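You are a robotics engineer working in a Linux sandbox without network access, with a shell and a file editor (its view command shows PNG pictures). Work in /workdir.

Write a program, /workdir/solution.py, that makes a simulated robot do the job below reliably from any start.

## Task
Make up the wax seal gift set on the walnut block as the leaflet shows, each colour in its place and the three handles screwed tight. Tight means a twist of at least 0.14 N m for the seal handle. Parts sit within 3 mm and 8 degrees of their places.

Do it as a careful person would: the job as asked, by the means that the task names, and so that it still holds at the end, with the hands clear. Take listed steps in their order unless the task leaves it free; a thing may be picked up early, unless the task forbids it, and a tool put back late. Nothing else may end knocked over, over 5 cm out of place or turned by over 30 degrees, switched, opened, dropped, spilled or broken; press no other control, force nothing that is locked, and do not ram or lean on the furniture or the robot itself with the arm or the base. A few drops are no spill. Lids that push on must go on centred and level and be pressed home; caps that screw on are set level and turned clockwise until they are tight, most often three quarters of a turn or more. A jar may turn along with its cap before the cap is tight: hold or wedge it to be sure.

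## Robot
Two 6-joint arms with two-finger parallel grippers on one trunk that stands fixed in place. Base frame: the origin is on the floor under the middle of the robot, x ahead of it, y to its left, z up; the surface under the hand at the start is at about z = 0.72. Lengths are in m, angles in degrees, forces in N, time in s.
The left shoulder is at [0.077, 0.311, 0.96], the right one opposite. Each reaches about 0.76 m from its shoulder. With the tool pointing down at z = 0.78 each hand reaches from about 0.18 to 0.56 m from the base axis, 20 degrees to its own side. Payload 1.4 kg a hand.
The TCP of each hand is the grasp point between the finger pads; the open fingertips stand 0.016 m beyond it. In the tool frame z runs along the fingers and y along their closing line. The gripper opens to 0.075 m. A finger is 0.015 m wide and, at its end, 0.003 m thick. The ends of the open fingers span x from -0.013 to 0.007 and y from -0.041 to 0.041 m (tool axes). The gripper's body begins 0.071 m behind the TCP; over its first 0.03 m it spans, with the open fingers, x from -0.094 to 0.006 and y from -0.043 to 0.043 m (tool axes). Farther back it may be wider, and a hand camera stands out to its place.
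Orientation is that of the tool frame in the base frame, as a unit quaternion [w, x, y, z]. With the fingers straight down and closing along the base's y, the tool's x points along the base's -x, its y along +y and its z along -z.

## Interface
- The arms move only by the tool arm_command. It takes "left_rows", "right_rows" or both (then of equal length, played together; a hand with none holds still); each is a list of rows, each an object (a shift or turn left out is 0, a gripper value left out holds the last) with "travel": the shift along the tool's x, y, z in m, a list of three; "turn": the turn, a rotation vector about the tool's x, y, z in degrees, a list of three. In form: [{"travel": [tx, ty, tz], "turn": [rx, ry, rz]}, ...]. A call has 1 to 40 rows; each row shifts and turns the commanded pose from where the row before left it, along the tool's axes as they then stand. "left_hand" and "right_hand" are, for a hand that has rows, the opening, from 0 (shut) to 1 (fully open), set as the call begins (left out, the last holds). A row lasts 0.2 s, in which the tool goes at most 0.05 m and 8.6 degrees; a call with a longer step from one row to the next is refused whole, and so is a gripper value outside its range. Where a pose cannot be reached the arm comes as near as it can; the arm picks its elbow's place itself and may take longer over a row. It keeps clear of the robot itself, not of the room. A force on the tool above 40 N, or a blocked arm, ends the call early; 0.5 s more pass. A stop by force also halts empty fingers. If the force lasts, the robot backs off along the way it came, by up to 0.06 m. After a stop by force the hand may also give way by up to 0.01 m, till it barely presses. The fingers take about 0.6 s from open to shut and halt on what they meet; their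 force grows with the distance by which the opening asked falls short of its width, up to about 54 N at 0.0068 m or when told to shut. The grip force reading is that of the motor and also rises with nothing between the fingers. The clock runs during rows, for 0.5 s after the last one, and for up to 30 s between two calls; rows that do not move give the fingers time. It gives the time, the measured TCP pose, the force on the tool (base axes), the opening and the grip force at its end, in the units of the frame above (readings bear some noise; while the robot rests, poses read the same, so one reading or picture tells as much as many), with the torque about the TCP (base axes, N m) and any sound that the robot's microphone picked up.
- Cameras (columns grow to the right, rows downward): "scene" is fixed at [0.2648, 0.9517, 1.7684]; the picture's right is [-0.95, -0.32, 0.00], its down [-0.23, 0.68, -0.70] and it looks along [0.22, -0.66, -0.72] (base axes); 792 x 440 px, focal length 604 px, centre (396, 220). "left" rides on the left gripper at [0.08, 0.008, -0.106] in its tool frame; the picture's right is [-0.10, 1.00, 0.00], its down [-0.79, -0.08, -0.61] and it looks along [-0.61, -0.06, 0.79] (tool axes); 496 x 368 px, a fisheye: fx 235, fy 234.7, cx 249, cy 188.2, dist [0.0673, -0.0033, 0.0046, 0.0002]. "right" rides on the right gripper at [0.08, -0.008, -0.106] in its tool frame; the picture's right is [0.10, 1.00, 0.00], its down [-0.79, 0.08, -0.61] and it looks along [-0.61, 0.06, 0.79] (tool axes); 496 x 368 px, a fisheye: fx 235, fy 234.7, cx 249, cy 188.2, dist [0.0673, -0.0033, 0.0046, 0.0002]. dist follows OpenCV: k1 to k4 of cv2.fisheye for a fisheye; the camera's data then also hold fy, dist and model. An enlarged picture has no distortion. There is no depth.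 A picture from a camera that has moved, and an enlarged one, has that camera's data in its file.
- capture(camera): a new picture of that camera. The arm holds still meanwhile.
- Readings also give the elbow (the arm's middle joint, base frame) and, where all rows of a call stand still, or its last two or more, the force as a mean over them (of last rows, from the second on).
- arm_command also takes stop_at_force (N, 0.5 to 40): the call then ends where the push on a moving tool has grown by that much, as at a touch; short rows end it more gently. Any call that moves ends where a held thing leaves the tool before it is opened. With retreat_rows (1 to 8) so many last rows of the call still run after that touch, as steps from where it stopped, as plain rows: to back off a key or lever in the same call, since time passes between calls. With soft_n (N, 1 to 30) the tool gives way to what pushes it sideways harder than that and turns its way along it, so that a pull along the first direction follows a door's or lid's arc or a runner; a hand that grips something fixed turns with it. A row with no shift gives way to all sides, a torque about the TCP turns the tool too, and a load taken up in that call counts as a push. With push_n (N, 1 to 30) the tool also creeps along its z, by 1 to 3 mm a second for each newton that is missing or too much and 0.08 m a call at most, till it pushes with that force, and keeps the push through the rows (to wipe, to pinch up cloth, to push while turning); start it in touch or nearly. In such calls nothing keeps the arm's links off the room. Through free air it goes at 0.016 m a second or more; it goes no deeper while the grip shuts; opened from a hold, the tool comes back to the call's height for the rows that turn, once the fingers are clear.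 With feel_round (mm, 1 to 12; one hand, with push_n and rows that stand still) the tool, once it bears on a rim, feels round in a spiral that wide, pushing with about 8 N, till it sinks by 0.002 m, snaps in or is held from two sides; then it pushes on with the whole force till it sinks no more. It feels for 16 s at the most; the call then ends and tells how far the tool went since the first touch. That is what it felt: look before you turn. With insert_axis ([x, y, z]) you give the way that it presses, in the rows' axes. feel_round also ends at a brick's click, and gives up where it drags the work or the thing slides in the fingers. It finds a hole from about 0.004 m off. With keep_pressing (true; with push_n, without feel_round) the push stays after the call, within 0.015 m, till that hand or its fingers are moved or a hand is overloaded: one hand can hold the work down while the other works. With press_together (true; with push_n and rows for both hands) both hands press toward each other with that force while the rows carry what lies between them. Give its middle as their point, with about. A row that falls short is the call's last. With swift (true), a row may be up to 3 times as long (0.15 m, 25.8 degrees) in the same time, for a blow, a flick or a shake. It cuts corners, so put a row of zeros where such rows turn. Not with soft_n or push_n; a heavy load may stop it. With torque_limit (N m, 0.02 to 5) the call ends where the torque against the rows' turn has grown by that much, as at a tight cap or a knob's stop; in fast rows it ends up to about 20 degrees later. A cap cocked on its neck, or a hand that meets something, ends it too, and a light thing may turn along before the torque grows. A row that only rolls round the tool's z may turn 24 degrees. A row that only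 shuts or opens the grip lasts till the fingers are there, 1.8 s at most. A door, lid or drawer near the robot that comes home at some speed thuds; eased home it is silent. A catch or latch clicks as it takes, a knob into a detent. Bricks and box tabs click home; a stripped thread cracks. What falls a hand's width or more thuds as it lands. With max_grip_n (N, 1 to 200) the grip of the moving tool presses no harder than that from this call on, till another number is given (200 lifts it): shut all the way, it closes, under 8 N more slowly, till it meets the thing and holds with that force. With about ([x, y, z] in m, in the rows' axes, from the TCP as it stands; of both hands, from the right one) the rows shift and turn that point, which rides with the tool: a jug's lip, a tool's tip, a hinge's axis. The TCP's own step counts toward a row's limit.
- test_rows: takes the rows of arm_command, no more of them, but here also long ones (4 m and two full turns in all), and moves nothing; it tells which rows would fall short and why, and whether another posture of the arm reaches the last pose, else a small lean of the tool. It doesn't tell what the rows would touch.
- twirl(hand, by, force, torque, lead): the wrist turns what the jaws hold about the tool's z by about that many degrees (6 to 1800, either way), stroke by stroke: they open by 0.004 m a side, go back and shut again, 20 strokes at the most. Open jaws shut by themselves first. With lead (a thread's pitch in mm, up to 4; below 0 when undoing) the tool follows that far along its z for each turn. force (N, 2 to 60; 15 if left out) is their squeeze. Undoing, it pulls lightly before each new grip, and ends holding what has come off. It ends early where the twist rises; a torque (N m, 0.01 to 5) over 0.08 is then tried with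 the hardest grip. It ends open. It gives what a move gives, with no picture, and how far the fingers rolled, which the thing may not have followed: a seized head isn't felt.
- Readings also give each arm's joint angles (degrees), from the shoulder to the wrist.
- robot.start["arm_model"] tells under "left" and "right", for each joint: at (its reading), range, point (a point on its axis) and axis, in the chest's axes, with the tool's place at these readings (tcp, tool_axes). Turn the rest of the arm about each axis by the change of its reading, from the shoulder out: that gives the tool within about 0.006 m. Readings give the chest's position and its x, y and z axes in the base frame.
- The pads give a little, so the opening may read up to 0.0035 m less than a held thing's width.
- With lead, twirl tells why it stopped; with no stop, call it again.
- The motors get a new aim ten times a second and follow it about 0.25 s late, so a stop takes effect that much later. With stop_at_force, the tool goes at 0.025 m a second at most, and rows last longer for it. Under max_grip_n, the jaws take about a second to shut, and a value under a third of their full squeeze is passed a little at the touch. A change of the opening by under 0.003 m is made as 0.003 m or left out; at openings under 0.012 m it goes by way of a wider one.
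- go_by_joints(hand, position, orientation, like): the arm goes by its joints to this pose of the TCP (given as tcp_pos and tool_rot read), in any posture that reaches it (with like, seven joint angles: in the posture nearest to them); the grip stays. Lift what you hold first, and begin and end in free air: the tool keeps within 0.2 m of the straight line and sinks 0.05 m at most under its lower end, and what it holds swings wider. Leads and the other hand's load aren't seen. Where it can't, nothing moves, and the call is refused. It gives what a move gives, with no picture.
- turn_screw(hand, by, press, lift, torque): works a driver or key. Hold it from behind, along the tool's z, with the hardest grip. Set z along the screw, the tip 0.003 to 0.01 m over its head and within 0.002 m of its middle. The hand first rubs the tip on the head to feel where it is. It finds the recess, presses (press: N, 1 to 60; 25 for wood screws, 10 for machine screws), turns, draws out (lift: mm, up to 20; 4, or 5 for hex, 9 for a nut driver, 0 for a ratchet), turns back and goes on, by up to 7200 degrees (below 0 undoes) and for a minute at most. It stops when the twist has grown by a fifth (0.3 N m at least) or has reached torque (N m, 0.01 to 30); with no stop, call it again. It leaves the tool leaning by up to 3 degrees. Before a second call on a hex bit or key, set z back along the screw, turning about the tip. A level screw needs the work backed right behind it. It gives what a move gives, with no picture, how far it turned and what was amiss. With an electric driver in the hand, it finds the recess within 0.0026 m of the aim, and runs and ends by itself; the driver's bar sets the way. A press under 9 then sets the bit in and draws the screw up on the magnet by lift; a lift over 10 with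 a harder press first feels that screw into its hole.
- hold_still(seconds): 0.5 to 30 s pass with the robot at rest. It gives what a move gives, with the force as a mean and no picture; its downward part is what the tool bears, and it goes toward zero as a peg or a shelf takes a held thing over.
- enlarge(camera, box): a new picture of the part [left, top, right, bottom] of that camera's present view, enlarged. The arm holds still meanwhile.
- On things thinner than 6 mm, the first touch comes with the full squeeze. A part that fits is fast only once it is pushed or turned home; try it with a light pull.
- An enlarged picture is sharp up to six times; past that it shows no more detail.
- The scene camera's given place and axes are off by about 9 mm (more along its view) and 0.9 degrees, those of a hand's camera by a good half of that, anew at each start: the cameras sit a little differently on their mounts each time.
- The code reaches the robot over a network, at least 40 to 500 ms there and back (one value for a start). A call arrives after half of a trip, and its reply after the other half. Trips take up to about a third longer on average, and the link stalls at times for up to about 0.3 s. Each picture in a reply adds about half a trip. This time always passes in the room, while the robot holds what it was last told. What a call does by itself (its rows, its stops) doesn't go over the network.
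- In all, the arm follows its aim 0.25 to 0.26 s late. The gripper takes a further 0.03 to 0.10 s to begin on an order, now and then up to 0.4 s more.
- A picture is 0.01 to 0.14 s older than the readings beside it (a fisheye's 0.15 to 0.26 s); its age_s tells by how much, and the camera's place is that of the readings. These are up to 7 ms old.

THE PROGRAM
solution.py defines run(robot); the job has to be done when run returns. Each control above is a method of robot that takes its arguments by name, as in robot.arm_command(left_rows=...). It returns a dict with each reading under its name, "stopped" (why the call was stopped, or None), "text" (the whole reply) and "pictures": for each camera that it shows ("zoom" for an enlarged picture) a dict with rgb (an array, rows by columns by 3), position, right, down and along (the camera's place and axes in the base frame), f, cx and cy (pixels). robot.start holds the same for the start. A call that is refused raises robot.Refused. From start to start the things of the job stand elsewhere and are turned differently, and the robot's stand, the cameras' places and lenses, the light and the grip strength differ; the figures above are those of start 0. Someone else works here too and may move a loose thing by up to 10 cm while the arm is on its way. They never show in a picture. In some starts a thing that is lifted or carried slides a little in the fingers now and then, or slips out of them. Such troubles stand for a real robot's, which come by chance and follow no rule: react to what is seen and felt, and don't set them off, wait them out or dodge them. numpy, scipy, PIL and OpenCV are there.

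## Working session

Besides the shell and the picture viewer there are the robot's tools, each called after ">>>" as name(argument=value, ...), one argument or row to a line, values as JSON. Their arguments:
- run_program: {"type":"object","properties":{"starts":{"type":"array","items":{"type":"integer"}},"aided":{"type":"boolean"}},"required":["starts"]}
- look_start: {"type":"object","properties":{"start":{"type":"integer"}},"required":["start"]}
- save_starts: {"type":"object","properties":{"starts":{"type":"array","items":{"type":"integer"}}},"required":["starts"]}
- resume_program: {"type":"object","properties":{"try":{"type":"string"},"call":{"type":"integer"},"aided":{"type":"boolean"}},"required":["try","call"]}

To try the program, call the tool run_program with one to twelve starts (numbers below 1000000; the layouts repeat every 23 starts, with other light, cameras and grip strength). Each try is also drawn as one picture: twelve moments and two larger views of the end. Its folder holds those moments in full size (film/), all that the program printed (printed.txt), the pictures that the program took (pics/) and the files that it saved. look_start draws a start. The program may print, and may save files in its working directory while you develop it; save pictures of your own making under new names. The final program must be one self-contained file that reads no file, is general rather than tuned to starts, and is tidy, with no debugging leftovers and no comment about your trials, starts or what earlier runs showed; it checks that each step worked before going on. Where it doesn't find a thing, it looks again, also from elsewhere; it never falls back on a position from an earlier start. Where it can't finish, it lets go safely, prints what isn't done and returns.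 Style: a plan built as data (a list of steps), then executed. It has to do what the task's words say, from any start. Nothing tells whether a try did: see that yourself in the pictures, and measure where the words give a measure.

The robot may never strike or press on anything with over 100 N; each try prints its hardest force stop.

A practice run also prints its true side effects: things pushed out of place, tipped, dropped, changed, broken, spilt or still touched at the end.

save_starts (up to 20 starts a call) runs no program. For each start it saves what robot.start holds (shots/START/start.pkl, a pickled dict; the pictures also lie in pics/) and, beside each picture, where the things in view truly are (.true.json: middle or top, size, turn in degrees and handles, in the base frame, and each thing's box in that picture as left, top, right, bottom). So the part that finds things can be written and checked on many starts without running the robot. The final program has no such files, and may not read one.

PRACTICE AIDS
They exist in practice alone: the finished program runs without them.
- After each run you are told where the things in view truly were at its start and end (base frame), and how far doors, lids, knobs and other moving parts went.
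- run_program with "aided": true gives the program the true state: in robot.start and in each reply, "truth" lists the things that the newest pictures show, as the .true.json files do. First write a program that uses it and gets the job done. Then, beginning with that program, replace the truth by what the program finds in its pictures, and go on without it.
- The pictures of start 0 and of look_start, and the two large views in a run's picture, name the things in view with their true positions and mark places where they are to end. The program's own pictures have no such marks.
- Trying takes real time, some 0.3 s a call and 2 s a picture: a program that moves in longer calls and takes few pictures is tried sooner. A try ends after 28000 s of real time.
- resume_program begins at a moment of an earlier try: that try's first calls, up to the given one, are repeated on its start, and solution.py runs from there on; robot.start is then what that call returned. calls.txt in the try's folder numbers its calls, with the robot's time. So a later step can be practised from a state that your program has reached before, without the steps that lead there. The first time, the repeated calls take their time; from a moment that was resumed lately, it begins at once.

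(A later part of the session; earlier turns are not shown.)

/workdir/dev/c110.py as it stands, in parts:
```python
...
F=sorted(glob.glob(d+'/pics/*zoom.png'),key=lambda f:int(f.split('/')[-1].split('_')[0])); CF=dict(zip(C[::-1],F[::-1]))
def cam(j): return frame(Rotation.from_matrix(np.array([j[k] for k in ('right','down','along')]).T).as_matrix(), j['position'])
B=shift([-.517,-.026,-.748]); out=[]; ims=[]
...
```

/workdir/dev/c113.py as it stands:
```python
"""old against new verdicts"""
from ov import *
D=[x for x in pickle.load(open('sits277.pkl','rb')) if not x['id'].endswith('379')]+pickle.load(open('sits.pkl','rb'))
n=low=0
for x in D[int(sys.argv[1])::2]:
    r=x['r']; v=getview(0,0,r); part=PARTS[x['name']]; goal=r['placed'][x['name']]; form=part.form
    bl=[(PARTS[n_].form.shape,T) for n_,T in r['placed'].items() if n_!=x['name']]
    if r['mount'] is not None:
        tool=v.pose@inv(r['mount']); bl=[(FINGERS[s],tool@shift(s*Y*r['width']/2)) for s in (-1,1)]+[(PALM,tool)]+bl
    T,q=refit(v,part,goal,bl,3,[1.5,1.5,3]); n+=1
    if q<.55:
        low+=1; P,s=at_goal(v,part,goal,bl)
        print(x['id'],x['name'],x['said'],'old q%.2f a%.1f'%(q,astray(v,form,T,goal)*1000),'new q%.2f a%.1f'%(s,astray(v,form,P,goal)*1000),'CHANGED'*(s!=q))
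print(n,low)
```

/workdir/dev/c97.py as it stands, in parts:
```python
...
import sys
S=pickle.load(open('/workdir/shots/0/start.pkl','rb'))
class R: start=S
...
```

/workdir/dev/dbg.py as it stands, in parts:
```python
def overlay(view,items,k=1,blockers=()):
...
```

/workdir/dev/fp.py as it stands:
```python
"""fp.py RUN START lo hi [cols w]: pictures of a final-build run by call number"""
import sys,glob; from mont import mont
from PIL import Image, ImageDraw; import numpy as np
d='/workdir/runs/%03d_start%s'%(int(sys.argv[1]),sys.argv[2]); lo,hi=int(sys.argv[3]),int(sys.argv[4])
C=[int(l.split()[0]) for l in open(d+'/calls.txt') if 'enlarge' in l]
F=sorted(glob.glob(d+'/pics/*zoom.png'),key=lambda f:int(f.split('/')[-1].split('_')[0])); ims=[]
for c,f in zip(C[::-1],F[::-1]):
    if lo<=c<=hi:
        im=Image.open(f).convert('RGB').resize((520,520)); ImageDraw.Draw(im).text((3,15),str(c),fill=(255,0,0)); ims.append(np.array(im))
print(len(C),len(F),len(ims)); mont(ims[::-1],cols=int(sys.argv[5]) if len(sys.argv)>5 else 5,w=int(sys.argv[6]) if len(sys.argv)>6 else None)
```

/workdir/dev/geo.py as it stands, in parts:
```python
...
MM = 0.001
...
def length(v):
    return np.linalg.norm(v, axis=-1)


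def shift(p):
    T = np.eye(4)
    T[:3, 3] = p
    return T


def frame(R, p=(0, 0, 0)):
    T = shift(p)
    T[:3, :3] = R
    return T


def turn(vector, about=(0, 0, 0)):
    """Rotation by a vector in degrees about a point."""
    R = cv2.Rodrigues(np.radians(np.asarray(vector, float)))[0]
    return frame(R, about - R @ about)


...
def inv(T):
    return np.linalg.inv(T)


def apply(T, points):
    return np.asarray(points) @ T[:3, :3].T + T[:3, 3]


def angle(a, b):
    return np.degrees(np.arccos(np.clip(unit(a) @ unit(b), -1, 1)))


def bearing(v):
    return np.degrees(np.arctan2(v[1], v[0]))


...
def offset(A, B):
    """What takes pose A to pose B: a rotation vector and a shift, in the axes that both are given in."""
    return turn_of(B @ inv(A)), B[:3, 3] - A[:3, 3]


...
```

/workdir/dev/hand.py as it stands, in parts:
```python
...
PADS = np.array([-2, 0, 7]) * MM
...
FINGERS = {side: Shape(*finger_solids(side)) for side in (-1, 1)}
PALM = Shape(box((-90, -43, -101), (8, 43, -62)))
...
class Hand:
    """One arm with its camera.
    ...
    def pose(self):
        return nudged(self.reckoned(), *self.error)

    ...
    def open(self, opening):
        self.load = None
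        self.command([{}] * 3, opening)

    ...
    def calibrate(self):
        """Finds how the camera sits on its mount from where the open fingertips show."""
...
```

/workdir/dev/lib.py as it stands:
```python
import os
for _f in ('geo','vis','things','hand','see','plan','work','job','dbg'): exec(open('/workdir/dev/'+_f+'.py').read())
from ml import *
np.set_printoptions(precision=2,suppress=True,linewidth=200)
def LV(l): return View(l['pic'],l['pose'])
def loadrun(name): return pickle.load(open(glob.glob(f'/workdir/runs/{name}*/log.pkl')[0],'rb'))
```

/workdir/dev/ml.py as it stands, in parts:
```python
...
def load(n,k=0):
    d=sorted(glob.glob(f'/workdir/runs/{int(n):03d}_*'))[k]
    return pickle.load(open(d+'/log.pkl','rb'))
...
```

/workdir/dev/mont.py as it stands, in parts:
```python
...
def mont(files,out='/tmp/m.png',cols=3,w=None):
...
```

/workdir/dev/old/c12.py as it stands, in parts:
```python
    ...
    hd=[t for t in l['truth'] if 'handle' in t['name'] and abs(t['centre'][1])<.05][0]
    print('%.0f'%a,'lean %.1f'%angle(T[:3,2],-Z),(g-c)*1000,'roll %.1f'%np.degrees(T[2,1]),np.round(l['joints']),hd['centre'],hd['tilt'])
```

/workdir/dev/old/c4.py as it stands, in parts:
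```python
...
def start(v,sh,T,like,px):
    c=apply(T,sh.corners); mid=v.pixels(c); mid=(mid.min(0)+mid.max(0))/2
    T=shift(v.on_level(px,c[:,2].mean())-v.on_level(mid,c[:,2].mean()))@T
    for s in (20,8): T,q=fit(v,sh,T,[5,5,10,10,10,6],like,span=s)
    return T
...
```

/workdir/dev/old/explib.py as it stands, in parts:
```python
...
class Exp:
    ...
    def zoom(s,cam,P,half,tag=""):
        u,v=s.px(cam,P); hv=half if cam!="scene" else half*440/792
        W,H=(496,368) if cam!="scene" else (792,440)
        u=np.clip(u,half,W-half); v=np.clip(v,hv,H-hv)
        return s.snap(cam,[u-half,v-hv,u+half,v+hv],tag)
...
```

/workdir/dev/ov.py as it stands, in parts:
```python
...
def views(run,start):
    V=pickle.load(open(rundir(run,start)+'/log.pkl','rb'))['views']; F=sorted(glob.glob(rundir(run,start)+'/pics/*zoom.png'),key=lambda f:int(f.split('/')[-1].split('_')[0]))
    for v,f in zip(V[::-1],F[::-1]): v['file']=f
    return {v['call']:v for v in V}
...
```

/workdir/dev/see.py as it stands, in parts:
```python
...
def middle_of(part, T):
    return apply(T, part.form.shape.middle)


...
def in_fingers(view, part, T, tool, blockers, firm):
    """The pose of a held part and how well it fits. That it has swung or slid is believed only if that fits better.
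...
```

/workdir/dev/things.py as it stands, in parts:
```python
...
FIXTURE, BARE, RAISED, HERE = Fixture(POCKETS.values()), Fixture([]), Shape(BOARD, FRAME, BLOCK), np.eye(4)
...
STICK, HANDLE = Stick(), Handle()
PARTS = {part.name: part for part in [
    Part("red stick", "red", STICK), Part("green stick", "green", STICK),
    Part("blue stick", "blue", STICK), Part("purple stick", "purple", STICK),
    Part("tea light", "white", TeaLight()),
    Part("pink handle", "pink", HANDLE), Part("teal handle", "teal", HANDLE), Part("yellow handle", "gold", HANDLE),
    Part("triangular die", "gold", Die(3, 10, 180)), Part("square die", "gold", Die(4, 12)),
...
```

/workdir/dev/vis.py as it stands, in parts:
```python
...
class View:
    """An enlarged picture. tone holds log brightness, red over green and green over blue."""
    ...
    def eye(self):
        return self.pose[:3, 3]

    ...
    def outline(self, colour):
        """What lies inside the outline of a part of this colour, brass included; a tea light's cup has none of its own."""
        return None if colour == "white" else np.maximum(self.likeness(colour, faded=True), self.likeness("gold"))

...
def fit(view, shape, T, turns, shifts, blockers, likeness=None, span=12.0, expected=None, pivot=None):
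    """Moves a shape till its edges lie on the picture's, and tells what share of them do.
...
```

View /tmp/m.png

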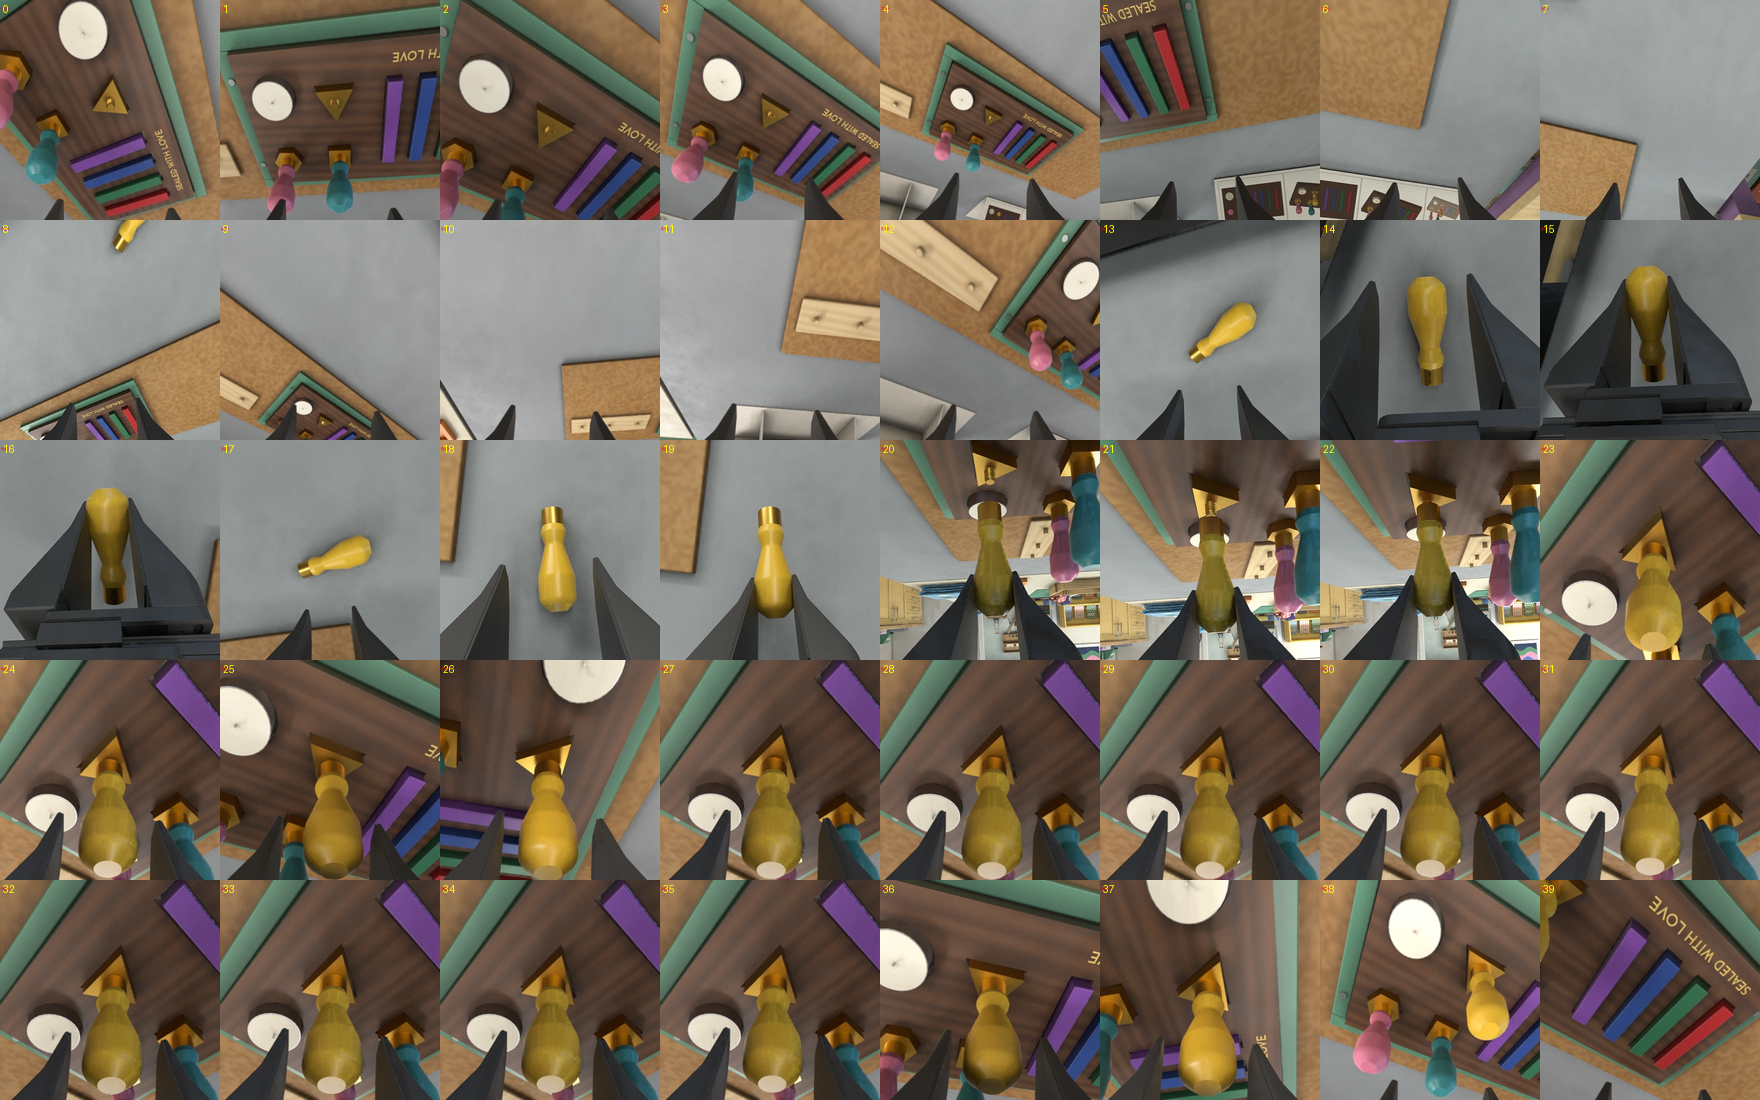

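```bash
kill -- -$(cat /tmp/bash_jobs.1000/996b3e651945/pid); cd /workdir/dev; export OMP_NUM_THREADS=1; python3 fp.py 52 280 690 756 5 350; sed -i 's/^for x in D\[int(sys.argv\[1\])::2\]:/import gc\nfor x in D[int(sys.argv[1])::2]:\n    n%20 or gc.collect()/' c113.py; sed -n 715,745p ../runs/052_start280/calls.txt | tr '\n' ';'; (python3 c113.py 0 > /tmp/a0 & python3 c113.py 1 > /tmp/a1; wait); sort /tmp/a0 /tmp/a1
```

```text
184 184 8
715 1290.5 s arm_command;716 1292.2 s arm_command;717 1294.9 s arm_command;718 1295.7 s arm_command;719 1298.0 s arm_command;720 1298.8 s arm_command;721 1300.9 s arm_command;722 1301.8 s arm_command;723 1304.0 s arm_command;724 1304.8 s arm_command;725 1306.3 s arm_command;726 1306.5 s enlarge;727 1312.9 s arm_command;728 1313.7 s arm_command;729 1315.4 s arm_command;730 1318.0 s arm_command;731 1318.8 s arm_command;732 1320.3 s arm_command;733 1320.4 s enlarge;734 1322.5 s arm_command;735 1323.3 s arm_command;736 1324.2 s arm_command;737 1330.0 s arm_command;738 1330.8 s arm_command;739 1331.0 s enlarge;740 1335.0 s arm_command;741 1335.9 s arm_command;742 1336.0 s enlarge;743 1337.6 s arm_command;744 1338.5 s arm_command;745 1339.3 s arm_command;44/160/372 hexagonal die True old q0.50 a0.7 new q0.50 a0.7 
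44/22/307 square die False old q0.42 a7.2 new q0.42 a7.2 
44/22/341 hexagonal die True old q0.51 a0.7 new q0.51 a0.7 
44/45/272 square die True old q0.46 a0.5 new q0.46 a0.5 
44/45/307 hexagonal die True old q0.50 a0.6 new q0.50 a0.6 
46/217/356 triangular die False old q0.20 a1.1 new q0.52 a12.1 CHANGED
46/217/361 triangular die False old q0.26 a4.1 new q0.36 a11.8 CHANGED
46/217/364 triangular die False old q0.33 a3.9 new q0.48 a12.4 CHANGED
46/217/367 triangular die False old q0.35 a5.3 new q0.49 a9.9 CHANGED
47/228/272 square die False old q0.23 a3.0 new q0.43 a10.5 CHANGED
47/228/275 square die False old q0.33 a4.7 new q0.52 a11.4 CHANGED
47/228/278 square die False old q0.23 a2.4 new q0.53 a8.5 CHANGED
47/229/327 hexagonal die True old q0.44 a0.7 new q0.44 a0.7 
52/277/319 square die None old q0.33 a2.7 new q0.56 a8.2 CHANGED
52/277/393 square die None old q0.32 a3.4 new q0.55 a9.4 CHANGED
52/277/397 square die None old q0.29 a3.5 new q0.41 a8.3 CHANGED
52/277/401 square die None old q0.26 a3.0 new q0.49 a11.4 CHANGED
52/277/408 square die None old q0.32 a3.5 new q0.54 a9.8 CHANGED
52/277/411 square die None old q0.23 a3.6 new q0.39 a8.6 CHANGED
711 11
711 8
```

View /tmp/m.png

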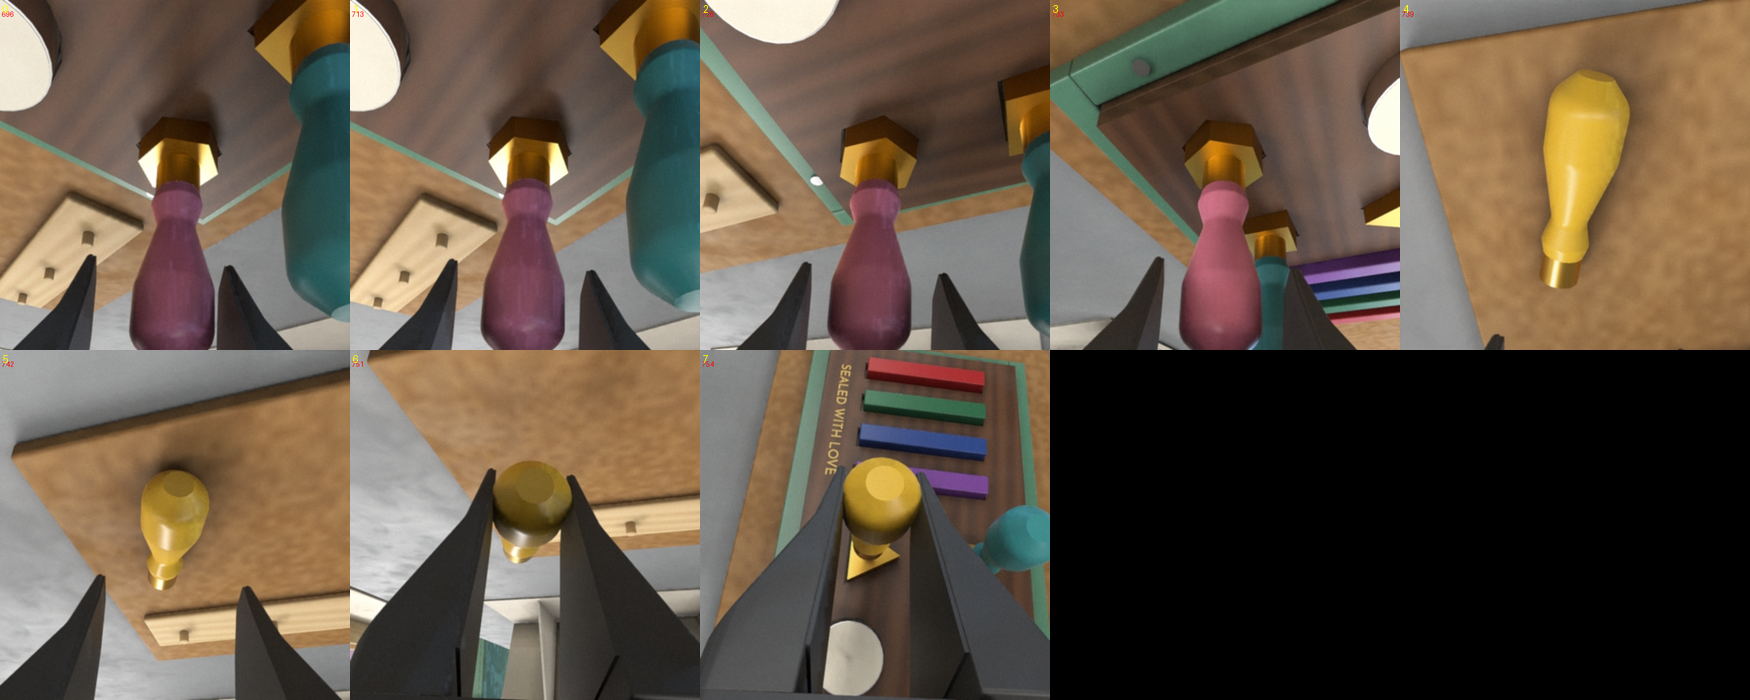

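```bash
cd /workdir/dev; export OMP_NUM_THREADS=1; python3 fp.py 52 280 753 775 3 520; sed -n 754,775p ../runs/052_start280/calls.txt | tr '\n' ';'
```

```text
184 184 5
754 1354.9 s enlarge;755 1357.8 s arm_command;756 1358.6 s arm_command;757 1358.8 s enlarge;758 1361.1 s arm_command;759 1361.9 s arm_command;760 1362.1 s enlarge;761 1363.9 s arm_command;762 1365.3 s arm_command;763 1366.2 s arm_command;764 1367.0 s arm_command;765 1373.1 s arm_command;766 1374.0 s arm_command;767 1374.8 s arm_command;768 1374.9 s enlarge;769 1376.6 s arm_command;770 1378.4 s arm_command;771 1379.3 s arm_command;772 1384.1 s arm_command;773 1385.0 s arm_command;774 1385.2 s enlarge;775 1388.1 s arm_command;
```

View /tmp/m.png

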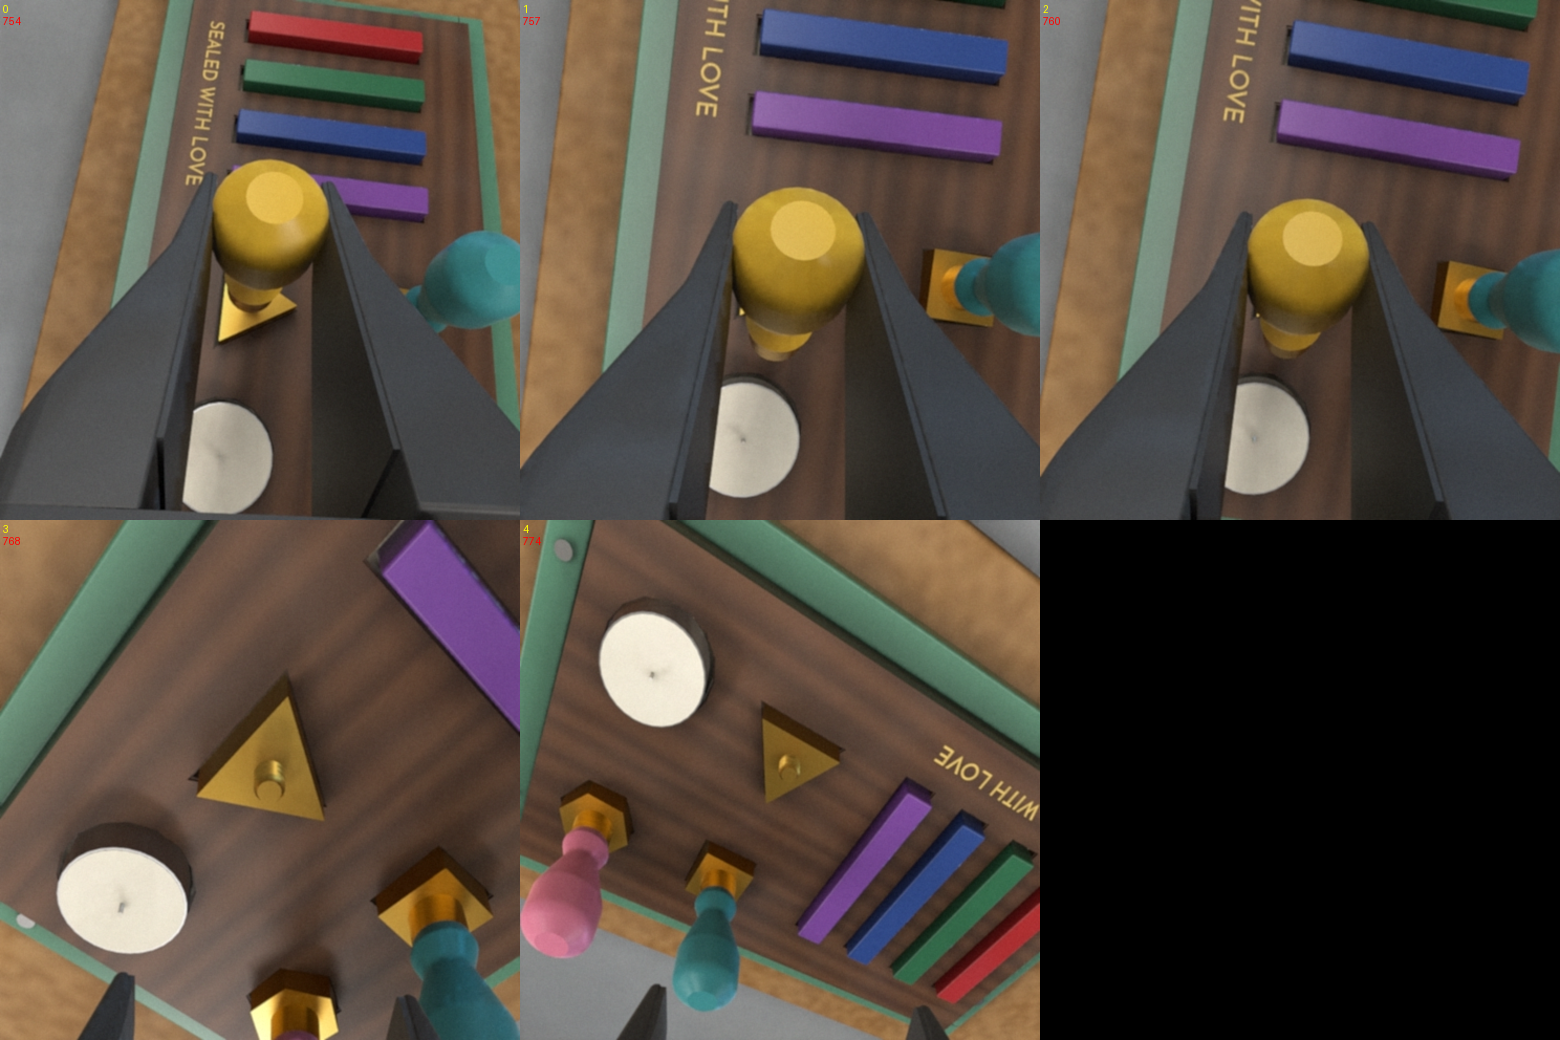

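```bash
cd /workdir/dev; export OMP_NUM_THREADS=1; cat > c114.py <<'E'
"""replay of 280's yellow handle in the fingers"""
from ov import *
import json
d='/workdir/runs/052_start280'
C=[int(l.split()[0]) for l in open(d+'/calls.txt') if 'enlarge' in l]
F=sorted(glob.glob(d+'/pics/*zoom.png'),key=lambda f:int(f.split('/')[-1].split('_')[0])); CF=dict(zip(C[::-1],F[::-1]))
def cam(j): return frame(Rotation.from_matrix(np.array([j[k] for k in ('right','down','along')]).T).as_matrix(), j['position'])
def pic(f): return dict(json.load(open(f.replace('.png','.json'))),rgb=np.array(Image.open(f).convert('RGB')))
S=pickle.load(open('/workdir/shots/0/start.pkl','rb'))
class R: start=S
h=Hand(R,'right'); nom=h.mount
for c in C[:12]:
    p=pic(CF[c]); print(c,p['position'],p['f'],p['cx'],p['cy'])
for c in (742,751,754,757,760):
    T=cam(pic(CF[c]))@inv(nom); print(c,T[:3,3],'lean %.1f head %.0f'%(angle(T[:3,2],-Z),bearing(T[:3,2])),'roll %.1f'%(angle(T[:3,1],Z)-90))
E
python3 c114.py; python3 - <<'E'
import json
j=json.load(open('/workdir/runs/052_start280/pics/000_right.json')); print(j)
E
ls /workdir/shots | tr '\n' ' '
```

```text
5 [0.22, 0.4555, 1.0647] 496.3 247.8 137.6
8 [0.324, 0.1638, 1.0834] 456.4 246.4 467.1
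12 [0.459, 0.1507, 0.9653] 405.2 247.8 431.0
15 [0.3925, 0.0357, 0.9369] 405.0 250.4 431.2
18 [0.2207, -0.4582, 1.067] 496.3 247.8 137.6
21 [0.2912, -0.1808, 1.0709] 457.5 252.0 465.2
24 [0.3177, -0.0506, 1.0156] 405.0 253.0 431.4
27 [0.4288, -0.2517, 1.017] 405.0 242.6 431.4
30 [0.3954, -0.1452, 0.9739] 405.0 250.4 431.2
35 [0.4069, 0.1527, 0.9993] 449.9 245.0 458.8
38 [0.4155, 0.3135, 1.0191] 444.1 252.0 463.7
41 [0.1945, 0.3148, 1.0542] 444.1 246.4 464.4
742 [ 0.42 -0.39  0.79] lean 23.9 head -11 roll -2.2
751 [ 0.42 -0.39  0.79] lean 23.5 head -12 roll -1.5
754 [ 0.48 -0.12  0.86] lean 60.6 head 92 roll -1.4
757 [ 0.48 -0.12  0.84] lean 42.5 head 92 roll -1.3
760 [ 0.48 -0.12  0.83] lean 42.4 head 94 roll -1.4
{'position': [0.1909, -0.5882, 1.0582], 'right': [-0.0939, 0.9956, -0.0084], 'down': [0.7873, 0.0794, 0.6114], 'along': [0.6093, 0.0508, -0.7913], 'f': 235.0, 'cx': 249.0, 'cy': 188.2, 'fy': 234.7, 'dist': [0.0673, -0.0033, 0.0046, 0.0002], 'model': 'fisheye', 'age_s': 0.21}
0 1 10 11 2 23 25 27 28 29 3 30 32 33 34 4 46 47 48 49 5 50 51 52 53 54 55 56 6 7 8 9 
```

>>> save_starts(
  starts=[280],
)

```text
shots/280: start.pkl, pics/000_scene.true.json, pics/000_right.true.json, pics/000_left.true.json
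```

```bash
cd /workdir/dev; export OMP_NUM_THREADS=1; cat > c115.py <<'E'
"""replay of 280's yellow handle in the fingers"""
from ov import *
import json
d='/workdir/runs/052_start280'
C=[int(l.split()[0]) for l in open(d+'/calls.txt') if 'enlarge' in l]
F=sorted(glob.glob(d+'/pics/*zoom.png'),key=lambda f:int(f.split('/')[-1].split('_')[0])); CF=dict(zip(C[::-1],F[::-1]))
def cam(j): return frame(Rotation.from_matrix(np.array([j[k] for k in ('right','down','along')]).T).as_matrix(), j['position'])
def pic(f): return dict(json.load(open(f.replace('.png','.json'))),rgb=np.array(Image.open(f).convert('RGB')))
S=pickle.load(open('/workdir/shots/280/start.pkl','rb'))
class R: start=S
h=Hand(R,'right'); nom=h.mount
h.enlarge=lambda w: View(pic(CF[18]),h.pose@h.mount); print(h.calibrate(),offset(nom,h.mount)); mount=h.mount
part=PARTS['yellow handle']; w=.0257
def grip(tool): return [(FINGERS[s],tool@shift(s*Y*w/2)) for s in (-1,1)]+[(PALM,tool)]
B=shift([-.515,.075,-.748]); out={}
for c in (751,754,757,760):
    p=pic(CF[c]); out[c]=(p,B@cam(p)@inv(nom))
p,tool=out[751]; v=View(p,tool@mount); pads=apply(tool,PADS); res=[]
T0=frame(np.array([np.cross(tool[:3,1],-tool[:3,2]),tool[:3,1],-tool[:3,2]]).T,pads)
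for sw in range(-180,180,8):
    T=turn(tool[:3,1]*sw,pads)@T0@shift(-58*MM*Z)
    P,q=fit(v,HANDLE.shape,T,4,3,grip(tool),v.outline('gold'),10); res.append((q,sw,P))
res.sort(key=lambda a:-a[0]); print([(round(q,2),sw,round(angle(P[:3,2],Z))) for q,sw,P in res[:8]])
ims=[]; holds=[]
for q,sw,P in res[:4]:
    holds.append(inv(P)@tool); ims.append(overlay(v,[(HANDLE.shape,P,(255,0,255))]))
pickle.dump((out,mount,holds),open('c115.pkl','wb')); mont(ims,cols=4,w=440)
E
python3 c115.py; python3 -c "
import json;print([t for t in json.load(open('/workdir/shots/280/pics/000_scene.true.json')) if 'walnut' in t['name']] if 1 else 0)" 2>&1 | cut -c1-400
```

```text
True (array([-0.18, -0.09,  0.04]), array([-0.  , -0.  ,  0.01]))
[(0.67, -28, 55), (0.63, -20, 54), (0.6, -60, 84), (0.6, -52, 84), (0.58, -68, 84), (0.57, -36, 60), (0.51, -44, 67), (0.43, -76, 88)]
Traceback (most recent call last):
  File "<string>", line 2, in <module>
    import json;print([t for t in json.load(open('/workdir/shots/280/pics/000_scene.true.json')) if 'walnut' in t['name']] if 1 else 0)
                                                                                                                ~^^^^^^^^
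TypeError: string indices must be integers, not 'str'
```

View /tmp/m.png

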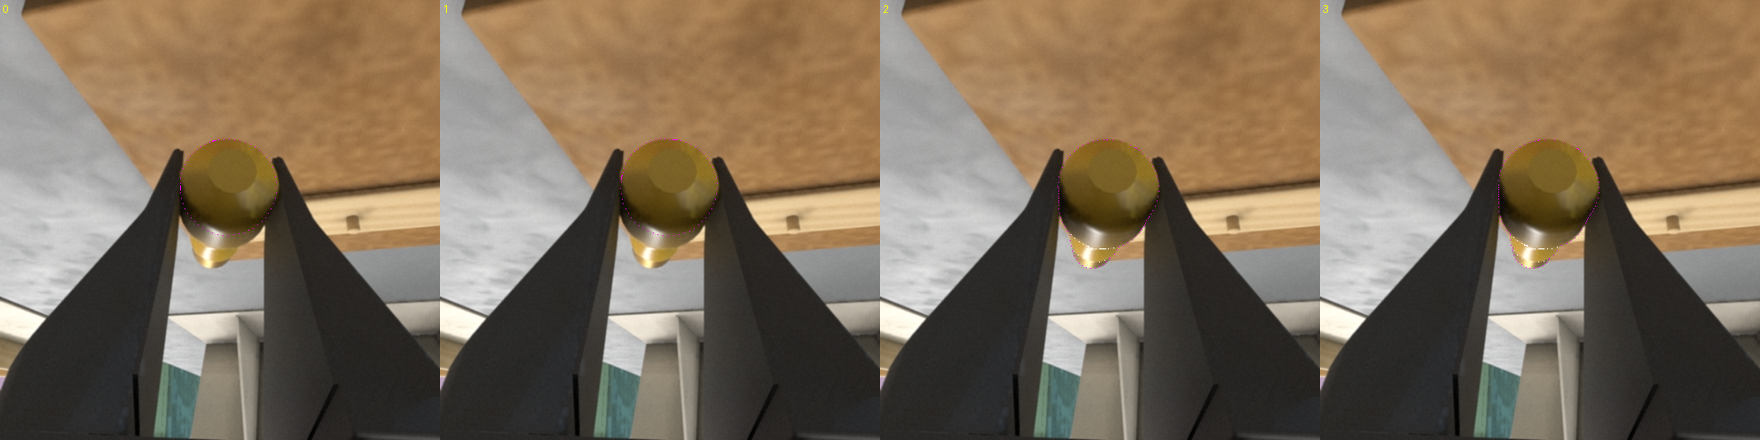

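```bash
cd /workdir; python3 -c "
import json
for c in ('scene','right','left'):
    j=json.load(open('shots/280/pics/000_%s.true.json'%c))
    L=j if isinstance(j,list) else sum((v for v in j.values() if isinstance(v,list)),[])
    print([t for t in L if isinstance(t,dict) and ('walnut' in t.get('name','') or 'handle' in t.get('name',''))])" | cut -c1-1200; sed -n 1229,1376p solution.py
```

```text
[{'name': 'seal handle', 'centre': [0.663, -0.263, 0.732], 'size': [0.027, 0.027, 0.075], 'yaw': 16.0, 'tilt': 83, 'foot_top_z': [0.71, 0.754], 'box': [366, 163, 377, 187]}, {'name': 'seal handle', 'centre': [0.289, -0.133, 0.732], 'size': [0.027, 0.027, 0.075], 'yaw': 43.0, 'tilt': 83, 'foot_top_z': [0.71, 0.754], 'box': [508, 220, 538, 240]}, {'name': 'seal handle', 'centre': [0.54, -0.317, 0.747], 'size': [0.027, 0.027, 0.075], 'yaw': -76.0, 'tilt': 84, 'foot_top_z': [0.73, 0.764], 'box': [420, 155, 431, 175]}, {'name': 'walnut gift block', 'centre': [0.515, -0.075, 0.738], 'size': [0.26, 0.15, 0.019], 'yaw': -90.0, 'tilt': 0, 'foot_top_z': [0.729, 0.748], 'box': [364, 186, 459, 274]}]
[{'name': 'seal handle', 'centre': [0.663, -0.263, 0.732], 'size': [0.027, 0.027, 0.075], 'yaw': 16.0, 'tilt': 83, 'foot_top_z': [0.71, 0.754]}, {'name': 'seal handle', 'centre': [0.289, -0.133, 0.732], 'size': [0.027, 0.027, 0.075], 'yaw': 43.0, 'tilt': 83, 'foot_top_z': [0.71, 0.754], 'box': [467, 117, 506, 153]}, {'name': 'seal handle', 'centre': [0.54, -0.317, 0.747], 'size': [0.027, 0.027, 0.075], 'yaw': -76.0, 'tilt': 84, 'foot_top_z': [0.73, 0.764], 'box': [372, 228, 389, 242]}, {'name': 'walnut gift block', 'centre': [0.515, -0.075, 0.738], 'size': [0.26, 0.15, 0.019], 'yaw': -90.0, 'tilt': 0, 'foot_top_z': [0.729, 0.748], 'box': [400, 196, 502, 253]}]
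[{'name': 'seal handle', 'centre': [0.663, -0.263, 0.732], 'size': [0.027, 0.027, 0.075], 'yaw': 16.0, 'tilt': 83, 'foot_top_z': [0.71, 0.754]}, {'name': 'seal handle', 'centre': [0.289, -0.133, 0.732], 'size': [0.027, 0.027, 0.075], 'yaw': 43.0, 'tilt': 83, 'foot_top_z': [0.71, 0.754], 'box': [97, 57, 126, 104]}, {'name': 'seal handle', 'centre': [0.54, -0.317, 0.747], 'size': [0.027, 0.027, 0.075], 'yaw': -76.0, 'tilt': 84, 'foot_top_z': [0.73, 0.764], 'box': [71, 204, 95, 217]}, {'name': 'walnut gift block', 'centre': [0.515, -0.075, 0.738], 'size': [0.26, 0.15, 0.019], 'yaw': -90.0, 'tilt': 0, 'foot_top_z': [0.729, 0.748], 'box': [102, 159, 249, 229]}]
def hovering(T, height):
    """Tool poses drawn back upward, without moving toward either finger."""
    closing, back = T[..., :3, 1], T.copy()
    back[..., :3, 3] += height * unit(Z - closing * closing[..., 2:])
    return back


def remote(hands, point):
    return min(length(hand.outward(point)) for hand in hands) > 0.64


@cache
def grips(form):
    """The tool's poses on a part: the ways to hold it, and the ways to take it that lead to them."""
    holds, takes, finger = [], [], FINGERS[1].surface
    for pinch in form.pinches:
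        for lean in pinch.angles:
            local = tool_pose([0, 0, 0], 0, lean) @ shift(-PADS if pinch.depth is None else np.array([-0.5, 0, -12.5]) * MM)
            if pinch.depth is not None:
                x, _, z = apply(local, finger).T
                local = shift(-Z * (z[abs(x) < 13 * MM].min() + pinch.depth * MM)) @ local
            width, cost = pinch.width * MM, pinch.cost + (pinch.depth is not None) * ((lean - 15) / 75) ** 2
            ways = [(0, pinch.gap * MM, 0), (0, NARROW_GAP, 0.8)]
            ways += [(side * skew, NARROW_GAP + skew / 8 * MM, skew / 8) for side in (-1, 1) for skew in pinch.skews]
            for skew, gap, extra in ways:
                askew = turn(X * skew, -Z * (pinch.depth or 0) * MM / 2)
                takes.append((pinch.place @ askew @ local, width + 2 * gap, cost + extra, len(holds)))
            holds.append((pinch.place @ local, width, cost))
    return [np.array(column) for column in zip(*holds)], [np.array(column) for column in zip(*takes)]


Take = namedtuple("Take", "hand grip hold opening width cost makeshift")
Rake = namedtuple("Rake", "hand grip path opening cost")


class Route:
    """How a part gets to its goal: straight, or by being set down on the table and taken anew."""

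    def __init__(self, form, goal, hands, obstacles=None):
        self.form, self.goal, self.hands, self.obstacles = form, goal, hands, obstacles
        (self.holds, self.widths, self.hold_costs), self.takes = grips(form)

    def placing(self, hand, poses, holds, widths):
        """The cost of each hold on the part at each pose, for each of its turns."""
        tools = self.form.turns[:, None] @ holds
        costs = [self.obstacles.effort(hand, T @ tools, widths + 2 * NARROW_GAP, widths) for T in poses.reshape(-1, 4, 4)]
        return np.reshape(costs, poses.shape[:-2] + tools.shape[:2])

    def arriving(self, hand, holds, widths, height=0):
        """The same at the goal. There a poor view counts too, and so does a stretched arm."""
        tools = self.goal @ self.form.turns[:, None] @ holds
        poor_view = np.interp(angle((tools @ hand.mount)[..., :3, 3] - self.goal[:3, 3], Z), *self.form.views)
        stretched = np.interp(hand.ease(tools), [STRETCHED, BENT_ELBOW + 3], [6, 0])
        return self.placing(hand, shift(height * Z) @ self.goal, holds, widths) + poor_view + stretched

    @cached_property
    def stops(self):
        """Poses in which to let go over free spots of the table; the first of each row is where the part settles."""
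        form, stops = self.form, []
        for y in (-0.28, -0.14, 0, 0.14, 0.28):
            spots = [apply(self.hands[0].base, [x, y + aside, 0]) for x in (0.36, 0.32, 0.28) for aside in (0, 0.04, -0.04)]
            spot = next((s for s in spots if self.obstacles.is_free(s, form.shape.radius + 0.025)), None)
            for up, yaw in product(form.rests[:form.stable] if spot is not None else [], range(0, 360, 20)):
                T = attitude(form, up, yaw, spot)
                if all(form.apart(T, row[0]) > 5 or length(T[:2, 3] - row[0][:2, 3]) > 0.1 for row in stops[-36:]):
                    row = [T @ turn(tip * (up is form.rests[0]), form.shape.middle) for tip in [0 * X] + form.tips]
                    stops.append([shift(Z * (TABLE + (3 if i else 0.5) * MM - apply(P, form.shape.corners)[:, 2].min())) @ P
                                  for i, P in enumerate(row)])
        return np.array(stops).reshape(-1, 1 + len(form.tips), 4, 4)

    def letting_go(self, hand, holds, widths):
        tipped = (np.arange(self.stops.shape[1]) > 0)[:, None, None]
        return self.placing(hand, self.stops, holds, widths) + tipped + SET_DOWN

    @cached_property
    def direct(self):
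        return {hand: np.where(self.hold_costs < MAKESHIFT, self.arriving(hand, self.holds, self.widths).min(0), np.inf)
                for hand in self.hands}

    @cached_property
    def onward(self):
        """The cost that remains from each hold, and from each stop."""
        letting = {hand: self.letting_go(hand, self.holds, self.widths).min(2) for hand in self.hands}
        from_hold = dict(self.direct)
        for _ in range(3):
            from_stop = np.min([(letting[hand][:, 0] - SET_DOWN + self.hold_costs + from_hold[hand]).min(1)
                                for hand in self.hands], 0)
            for hand in self.hands:
                by_stop = (letting[hand].min(1) + from_stop[:, None]).min(0, initial=np.inf)
                from_hold[hand] = np.minimum(self.direct[hand], by_stop)
        return from_hold, from_stop

    def take(self, T, surcharge):
        """The best way to take the part where it lies, or to rake it first. surcharge adds to the cost of a hand's poses."""
        poses, openings, costs, hold = self.takes
        on_part = self.form.turns[:, None] @ poses
        taking = {hand: self.obstacles.effort(hand, T @ on_part, openings, self.widths[hold]) + costs
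                  + surcharge(hand, T @ on_part) for hand in self.hands}

        def best(remaining):
            hand = min(self.hands, key=lambda h: (taking[h] + remaining[h][hold]).min())
            total = taking[hand] + remaining[hand][hold]
            k, i = np.unravel_index(total.argmin(), total.shape)
            return total[k, i], Take(hand, on_part[k, i], self.form.turns[k] @ self.holds[hold[i]], openings[i],
                                     self.widths[hold[i]], taking[hand][k, i], self.hold_costs[hold[i]] >= MAKESHIFT)

        total, take = best(self.direct)
        if total > SET_DOWN + 1.5:
            total, take = best(self.onward[0])
        take = take if total < np.inf else take._replace(cost=np.inf)
        if total == np.inf or remote(self.hands, apply(T, self.form.shape.middle)):
            return min(take, self.rake(T, surcharge), key=lambda way: way.cost)
        return take

    def rake(self, T, surcharge):
        """The best way to lay shut fingers flat over the crest of a far part and roll it nearer."""
        surface, relief = apply(T, self.form.shape.surface), Relief([(self.form.shape, T)])
        crest = surface[surface[:, 2] > surface[:, 2].max() - 2 * MM].mean(0)
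        overlaps, fingers, rakes = np.arange(-4, 27, 3) * MM, np.r_[FINGERS[-1].surface, FINGERS[1].surface], []
        for hand, aside, lean, roll in product(self.hands, range(-12, 13, 4), (56, 62, 68, 72), (-90, 90)):
            out = hand.outward(crest)
            flat = tool_pose(crest, bearing(out) + aside, lean) @ turn(Z * roll) @ shift(-16 * MM * Z)
            poses = np.array([shift(unit(out) * overlap) @ flat for overlap in overlaps])
            poses[:, 2, 3] -= [relief.gap(apply(P, fingers)).min() + 8 * MM for P in poses]
            blocked = self.obstacles.touches(surface - unit(out) * (overlaps - overlaps[0])[:, None, None], 4, (MARGINS[4] + 3) * MM)
            costs = RAKING + np.interp(hand.room(poses), [2.5, 15], [1.5, 0], left=np.inf) - overlaps / (6 * MM) + 6 * blocked
            costs += self.obstacles.crowding(poses, *np.zeros((2, len(poses)))) / 2 + abs(unit(out) @ T[:3, 2])
            k = 2 + costs[2:].argmin()
            path = [inv(T) @ shift(unit(out) * (overlaps[i] - overlaps[k])) @ poses[i] for i in range(k, -1, -1)]
            rakes.append(Rake(hand, path[0], path, 0, costs[k] + surcharge(hand, poses[k])))
        return min(rakes, key=lambda r: r.cost)

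    def put(self, hand, hold, width, makeshift):
        """Where to bring the part as it is held: a pose or None, and whether that is the goal, which a makeshift hold rules out."""
        holds, widths = hold[None], np.array([width])
        at_goal = self.arriving(hand, holds, widths, 3 * MM)[:, 0] + (np.inf if makeshift else 0)
        best = at_goal.min(), self.goal @ self.form.turns[at_goal.argmin()], True
        if best[0] > SET_DOWN + 1 and len(self.stops):
            total = self.letting_go(hand, holds, widths)[..., 0] + self.onward[1].clip(0, 50)[:, None, None]
            stop, tip, k = np.unravel_index(total.argmin(), total.shape)
            best = min(best, (total.min(), self.stops[stop, tip] @ self.form.turns[k], False), key=lambda b: b[0])
        return best[1] if best[0] < np.inf else None, best[2]


# ---------------------------------------------------------------- the work

ON_STUD, SCREWED_HOME, STUD_TOP = 21 * MM, 16 * MM, 25 * MM
PRESS, FARTHER = 5 * MM, (0, 0, 4, 0, -3, 8)
```

```bash
cd /workdir/dev; export OMP_NUM_THREADS=1; cat > c116.py <<'E'
from ov import *
out,mount,holds=pickle.load(open('c115.pkl','rb')); part=PARTS['yellow handle']; w=.0257
def grip(tool): return [(FINGERS[s],tool@shift(s*Y*w/2)) for s in (-1,1)]+[(PALM,tool)]
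def endon(v,T): return angle(v.eye-apply(T,50*MM*Z),T[:3,2])
for c in (751,754,757,760):
    p,tool=out[c]; v=View(p,tool@mount); T=tool@inv(holds[2])
    bl=grip(tool)
    RA=RAISED
    for firm in (False,True):
        P,q=in_fingers(v,part,T,tool,bl,firm)
        print(c,firm,'q%.2f'%q,'swing %.1f'%angle(P[:3,2],T[:3,2]),'endon %.1f -> %.1f'%(endon(v,T),endon(v,P)))
    closing,pads=tool[:3,1],apply(tool,10*MM*Z); across,spin=np.outer(closing,closing),np.outer(T[:3,2],T[:3,2])
    turns,shifts,pivot=1.5*np.eye(3)+7*(across+spin),3*np.eye(3)-2*across,apply(inv(T),pads)
    print('   ',[(sw,round(q,2),round(angle(P[:3,2],T[:3,2])),round(endon(v,P))) for sw in (-15,-8,0,8,15) for mm in (1.5,4) for P,q in [fit(v,HANDLE.shape,turn(closing*sw,pads)@T,turns,shifts,bl,v.outline('gold'),MM*v.f/length(middle_of(part,T)-v.eye)*mm,T,pivot)]])
rows=[]
for run in (41,42,43,44,46,47,48,50):
  for d in sorted(glob.glob('/workdir/runs/%03d_start*'%run)):
    if not os.path.exists(d+'/log.pkl'): continue
    start=d.split('start')[-1]
    for c,r in views(run,start).items():
        if r['load'] and 'handle' in r['load'][0] and r['items'] and r['items'][-1][0]==r['load'][0]:
            tool=r['pose']@inv(r['mount']); T=tool@inv(r['load'][1]); n,P,q=r['items'][-1]
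            e=lambda T:angle(r['pose'][:3,3]-apply(T,50*MM*Z),T[:3,2])
            rows.append(dict(id=f'{run}/{start}/{c}',name=n,e0=e(T),e1=e(P),q=q,swing=angle(T[:3,2],P[:3,2]),upright=angle(T[:3,2],Z)<10,r={k:r.get(k) for k in('file','f','centre','pose','mount','width','placed','load')}))
pickle.dump(rows,open('held.pkl','wb'))
print(len(rows),np.histogram([r['e0'] for r in rows if r['upright']],[0,9,12,15,18,21,25,30,40,60,90,180]))
for r in rows:
    if r['swing']>6 and r['e0']<40 or min(r['e0'],r['e1'])<12: print(r['id'],r['name'],'e %.0f -> %.0f q%.2f swing %.0f'%(r['e0'],r['e1'],r['q'],r['swing']),'up'*int(r['upright']))
E
python3 c116.py
```

```text
751 False q0.61 swing 0.0 endon 21.4 -> 21.4
751 True q0.60 swing 0.0 endon 21.4 -> 21.4
    [(-15, 0.31, 10, 31), (-15, 0.58, 0, 21), (-8, 0.61, 0, 21), (-8, 0.61, 0, 21), (0, 0.61, 0, 21), (0, 0.57, 0, 21), (8, 0.52, 2, 19), (8, 0.58, 0, 21), (15, 0.58, 0, 21), (15, 0.57, 0, 21)]
754 False q0.73 swing 19.3 endon 21.4 -> 6.2
754 True q0.73 swing 19.3 endon 21.4 -> 6.2
    [(-15, 0.44, 12, 33), (-15, 0.44, 3, 25), (-8, 0.43, 4, 26), (-8, 0.51, 2, 23), (0, 0.52, 0, 22), (0, 0.5, 2, 23), (8, 0.47, 3, 19), (8, 0.53, 0, 22), (15, 0.46, 5, 17), (15, 0.53, 0, 22)]
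757 False q0.58 swing 0.2 endon 21.4 -> 21.6
757 True q0.57 swing 0.5 endon 21.4 -> 21.9
    [(-15, 0.4, 10, 31), (-15, 0.55, 0, 22), (-8, 0.54, 2, 24), (-8, 0.58, 0, 22), (0, 0.56, 0, 22), (0, 0.58, 0, 22), (8, 0.55, 0, 22), (8, 0.58, 0, 22), (15, 0.66, 18, 7), (15, 0.55, 0, 22)]
760 False q0.61 swing 0.1 endon 21.4 -> 21.5
760 True q0.60 swing 0.2 endon 21.4 -> 21.6
    [(-15, 0.36, 10, 31), (-15, 0.59, 0, 21), (-8, 0.54, 2, 24), (-8, 0.59, 0, 21), (0, 0.59, 0, 22), (0, 0.59, 0, 21), (8, 0.61, 0, 22), (8, 0.59, 0, 21), (15, 0.61, 12, 11), (15, 0.59, 0, 21)]
1249 (array([  0,   0,   0,   1,  10, 100,   6,   3,   0, 491, 195]), array([  0,   9,  12,  15,  18,  21,  25,  30,  40,  60,  90, 180]))
43/170/264 yellow handle e 11 -> 5 q0.77 swing 7 
43/170/267 yellow handle e 5 -> 4 q0.81 swing 0 
43/170/312 teal handle e 23 -> 40 q0.63 swing 17 up
44/130/334 teal handle e 13 -> 10 q0.81 swing 2 
44/130/337 teal handle e 10 -> 12 q0.85 swing 3 
46/218/788 teal handle e 7 -> 6 q0.91 swing 2 
47/222/457 teal handle e 14 -> 5 q0.70 swing 12 
47/222/460 teal handle e 5 -> 5 q0.67 swing 1 
47/227/324 teal handle e 7 -> 6 q0.83 swing 3 
47/227/327 teal handle e 6 -> 8 q0.90 swing 3 
50/239/408 yellow handle e 12 -> 6 q0.67 swing 9 
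50/239/411 yellow handle e 6 -> 6 q0.70 swing 1 
50/245/365 teal handle e 13 -> 10 q0.87 swing 3 
50/245/369 teal handle e 10 -> 12 q0.90 swing 3 
```

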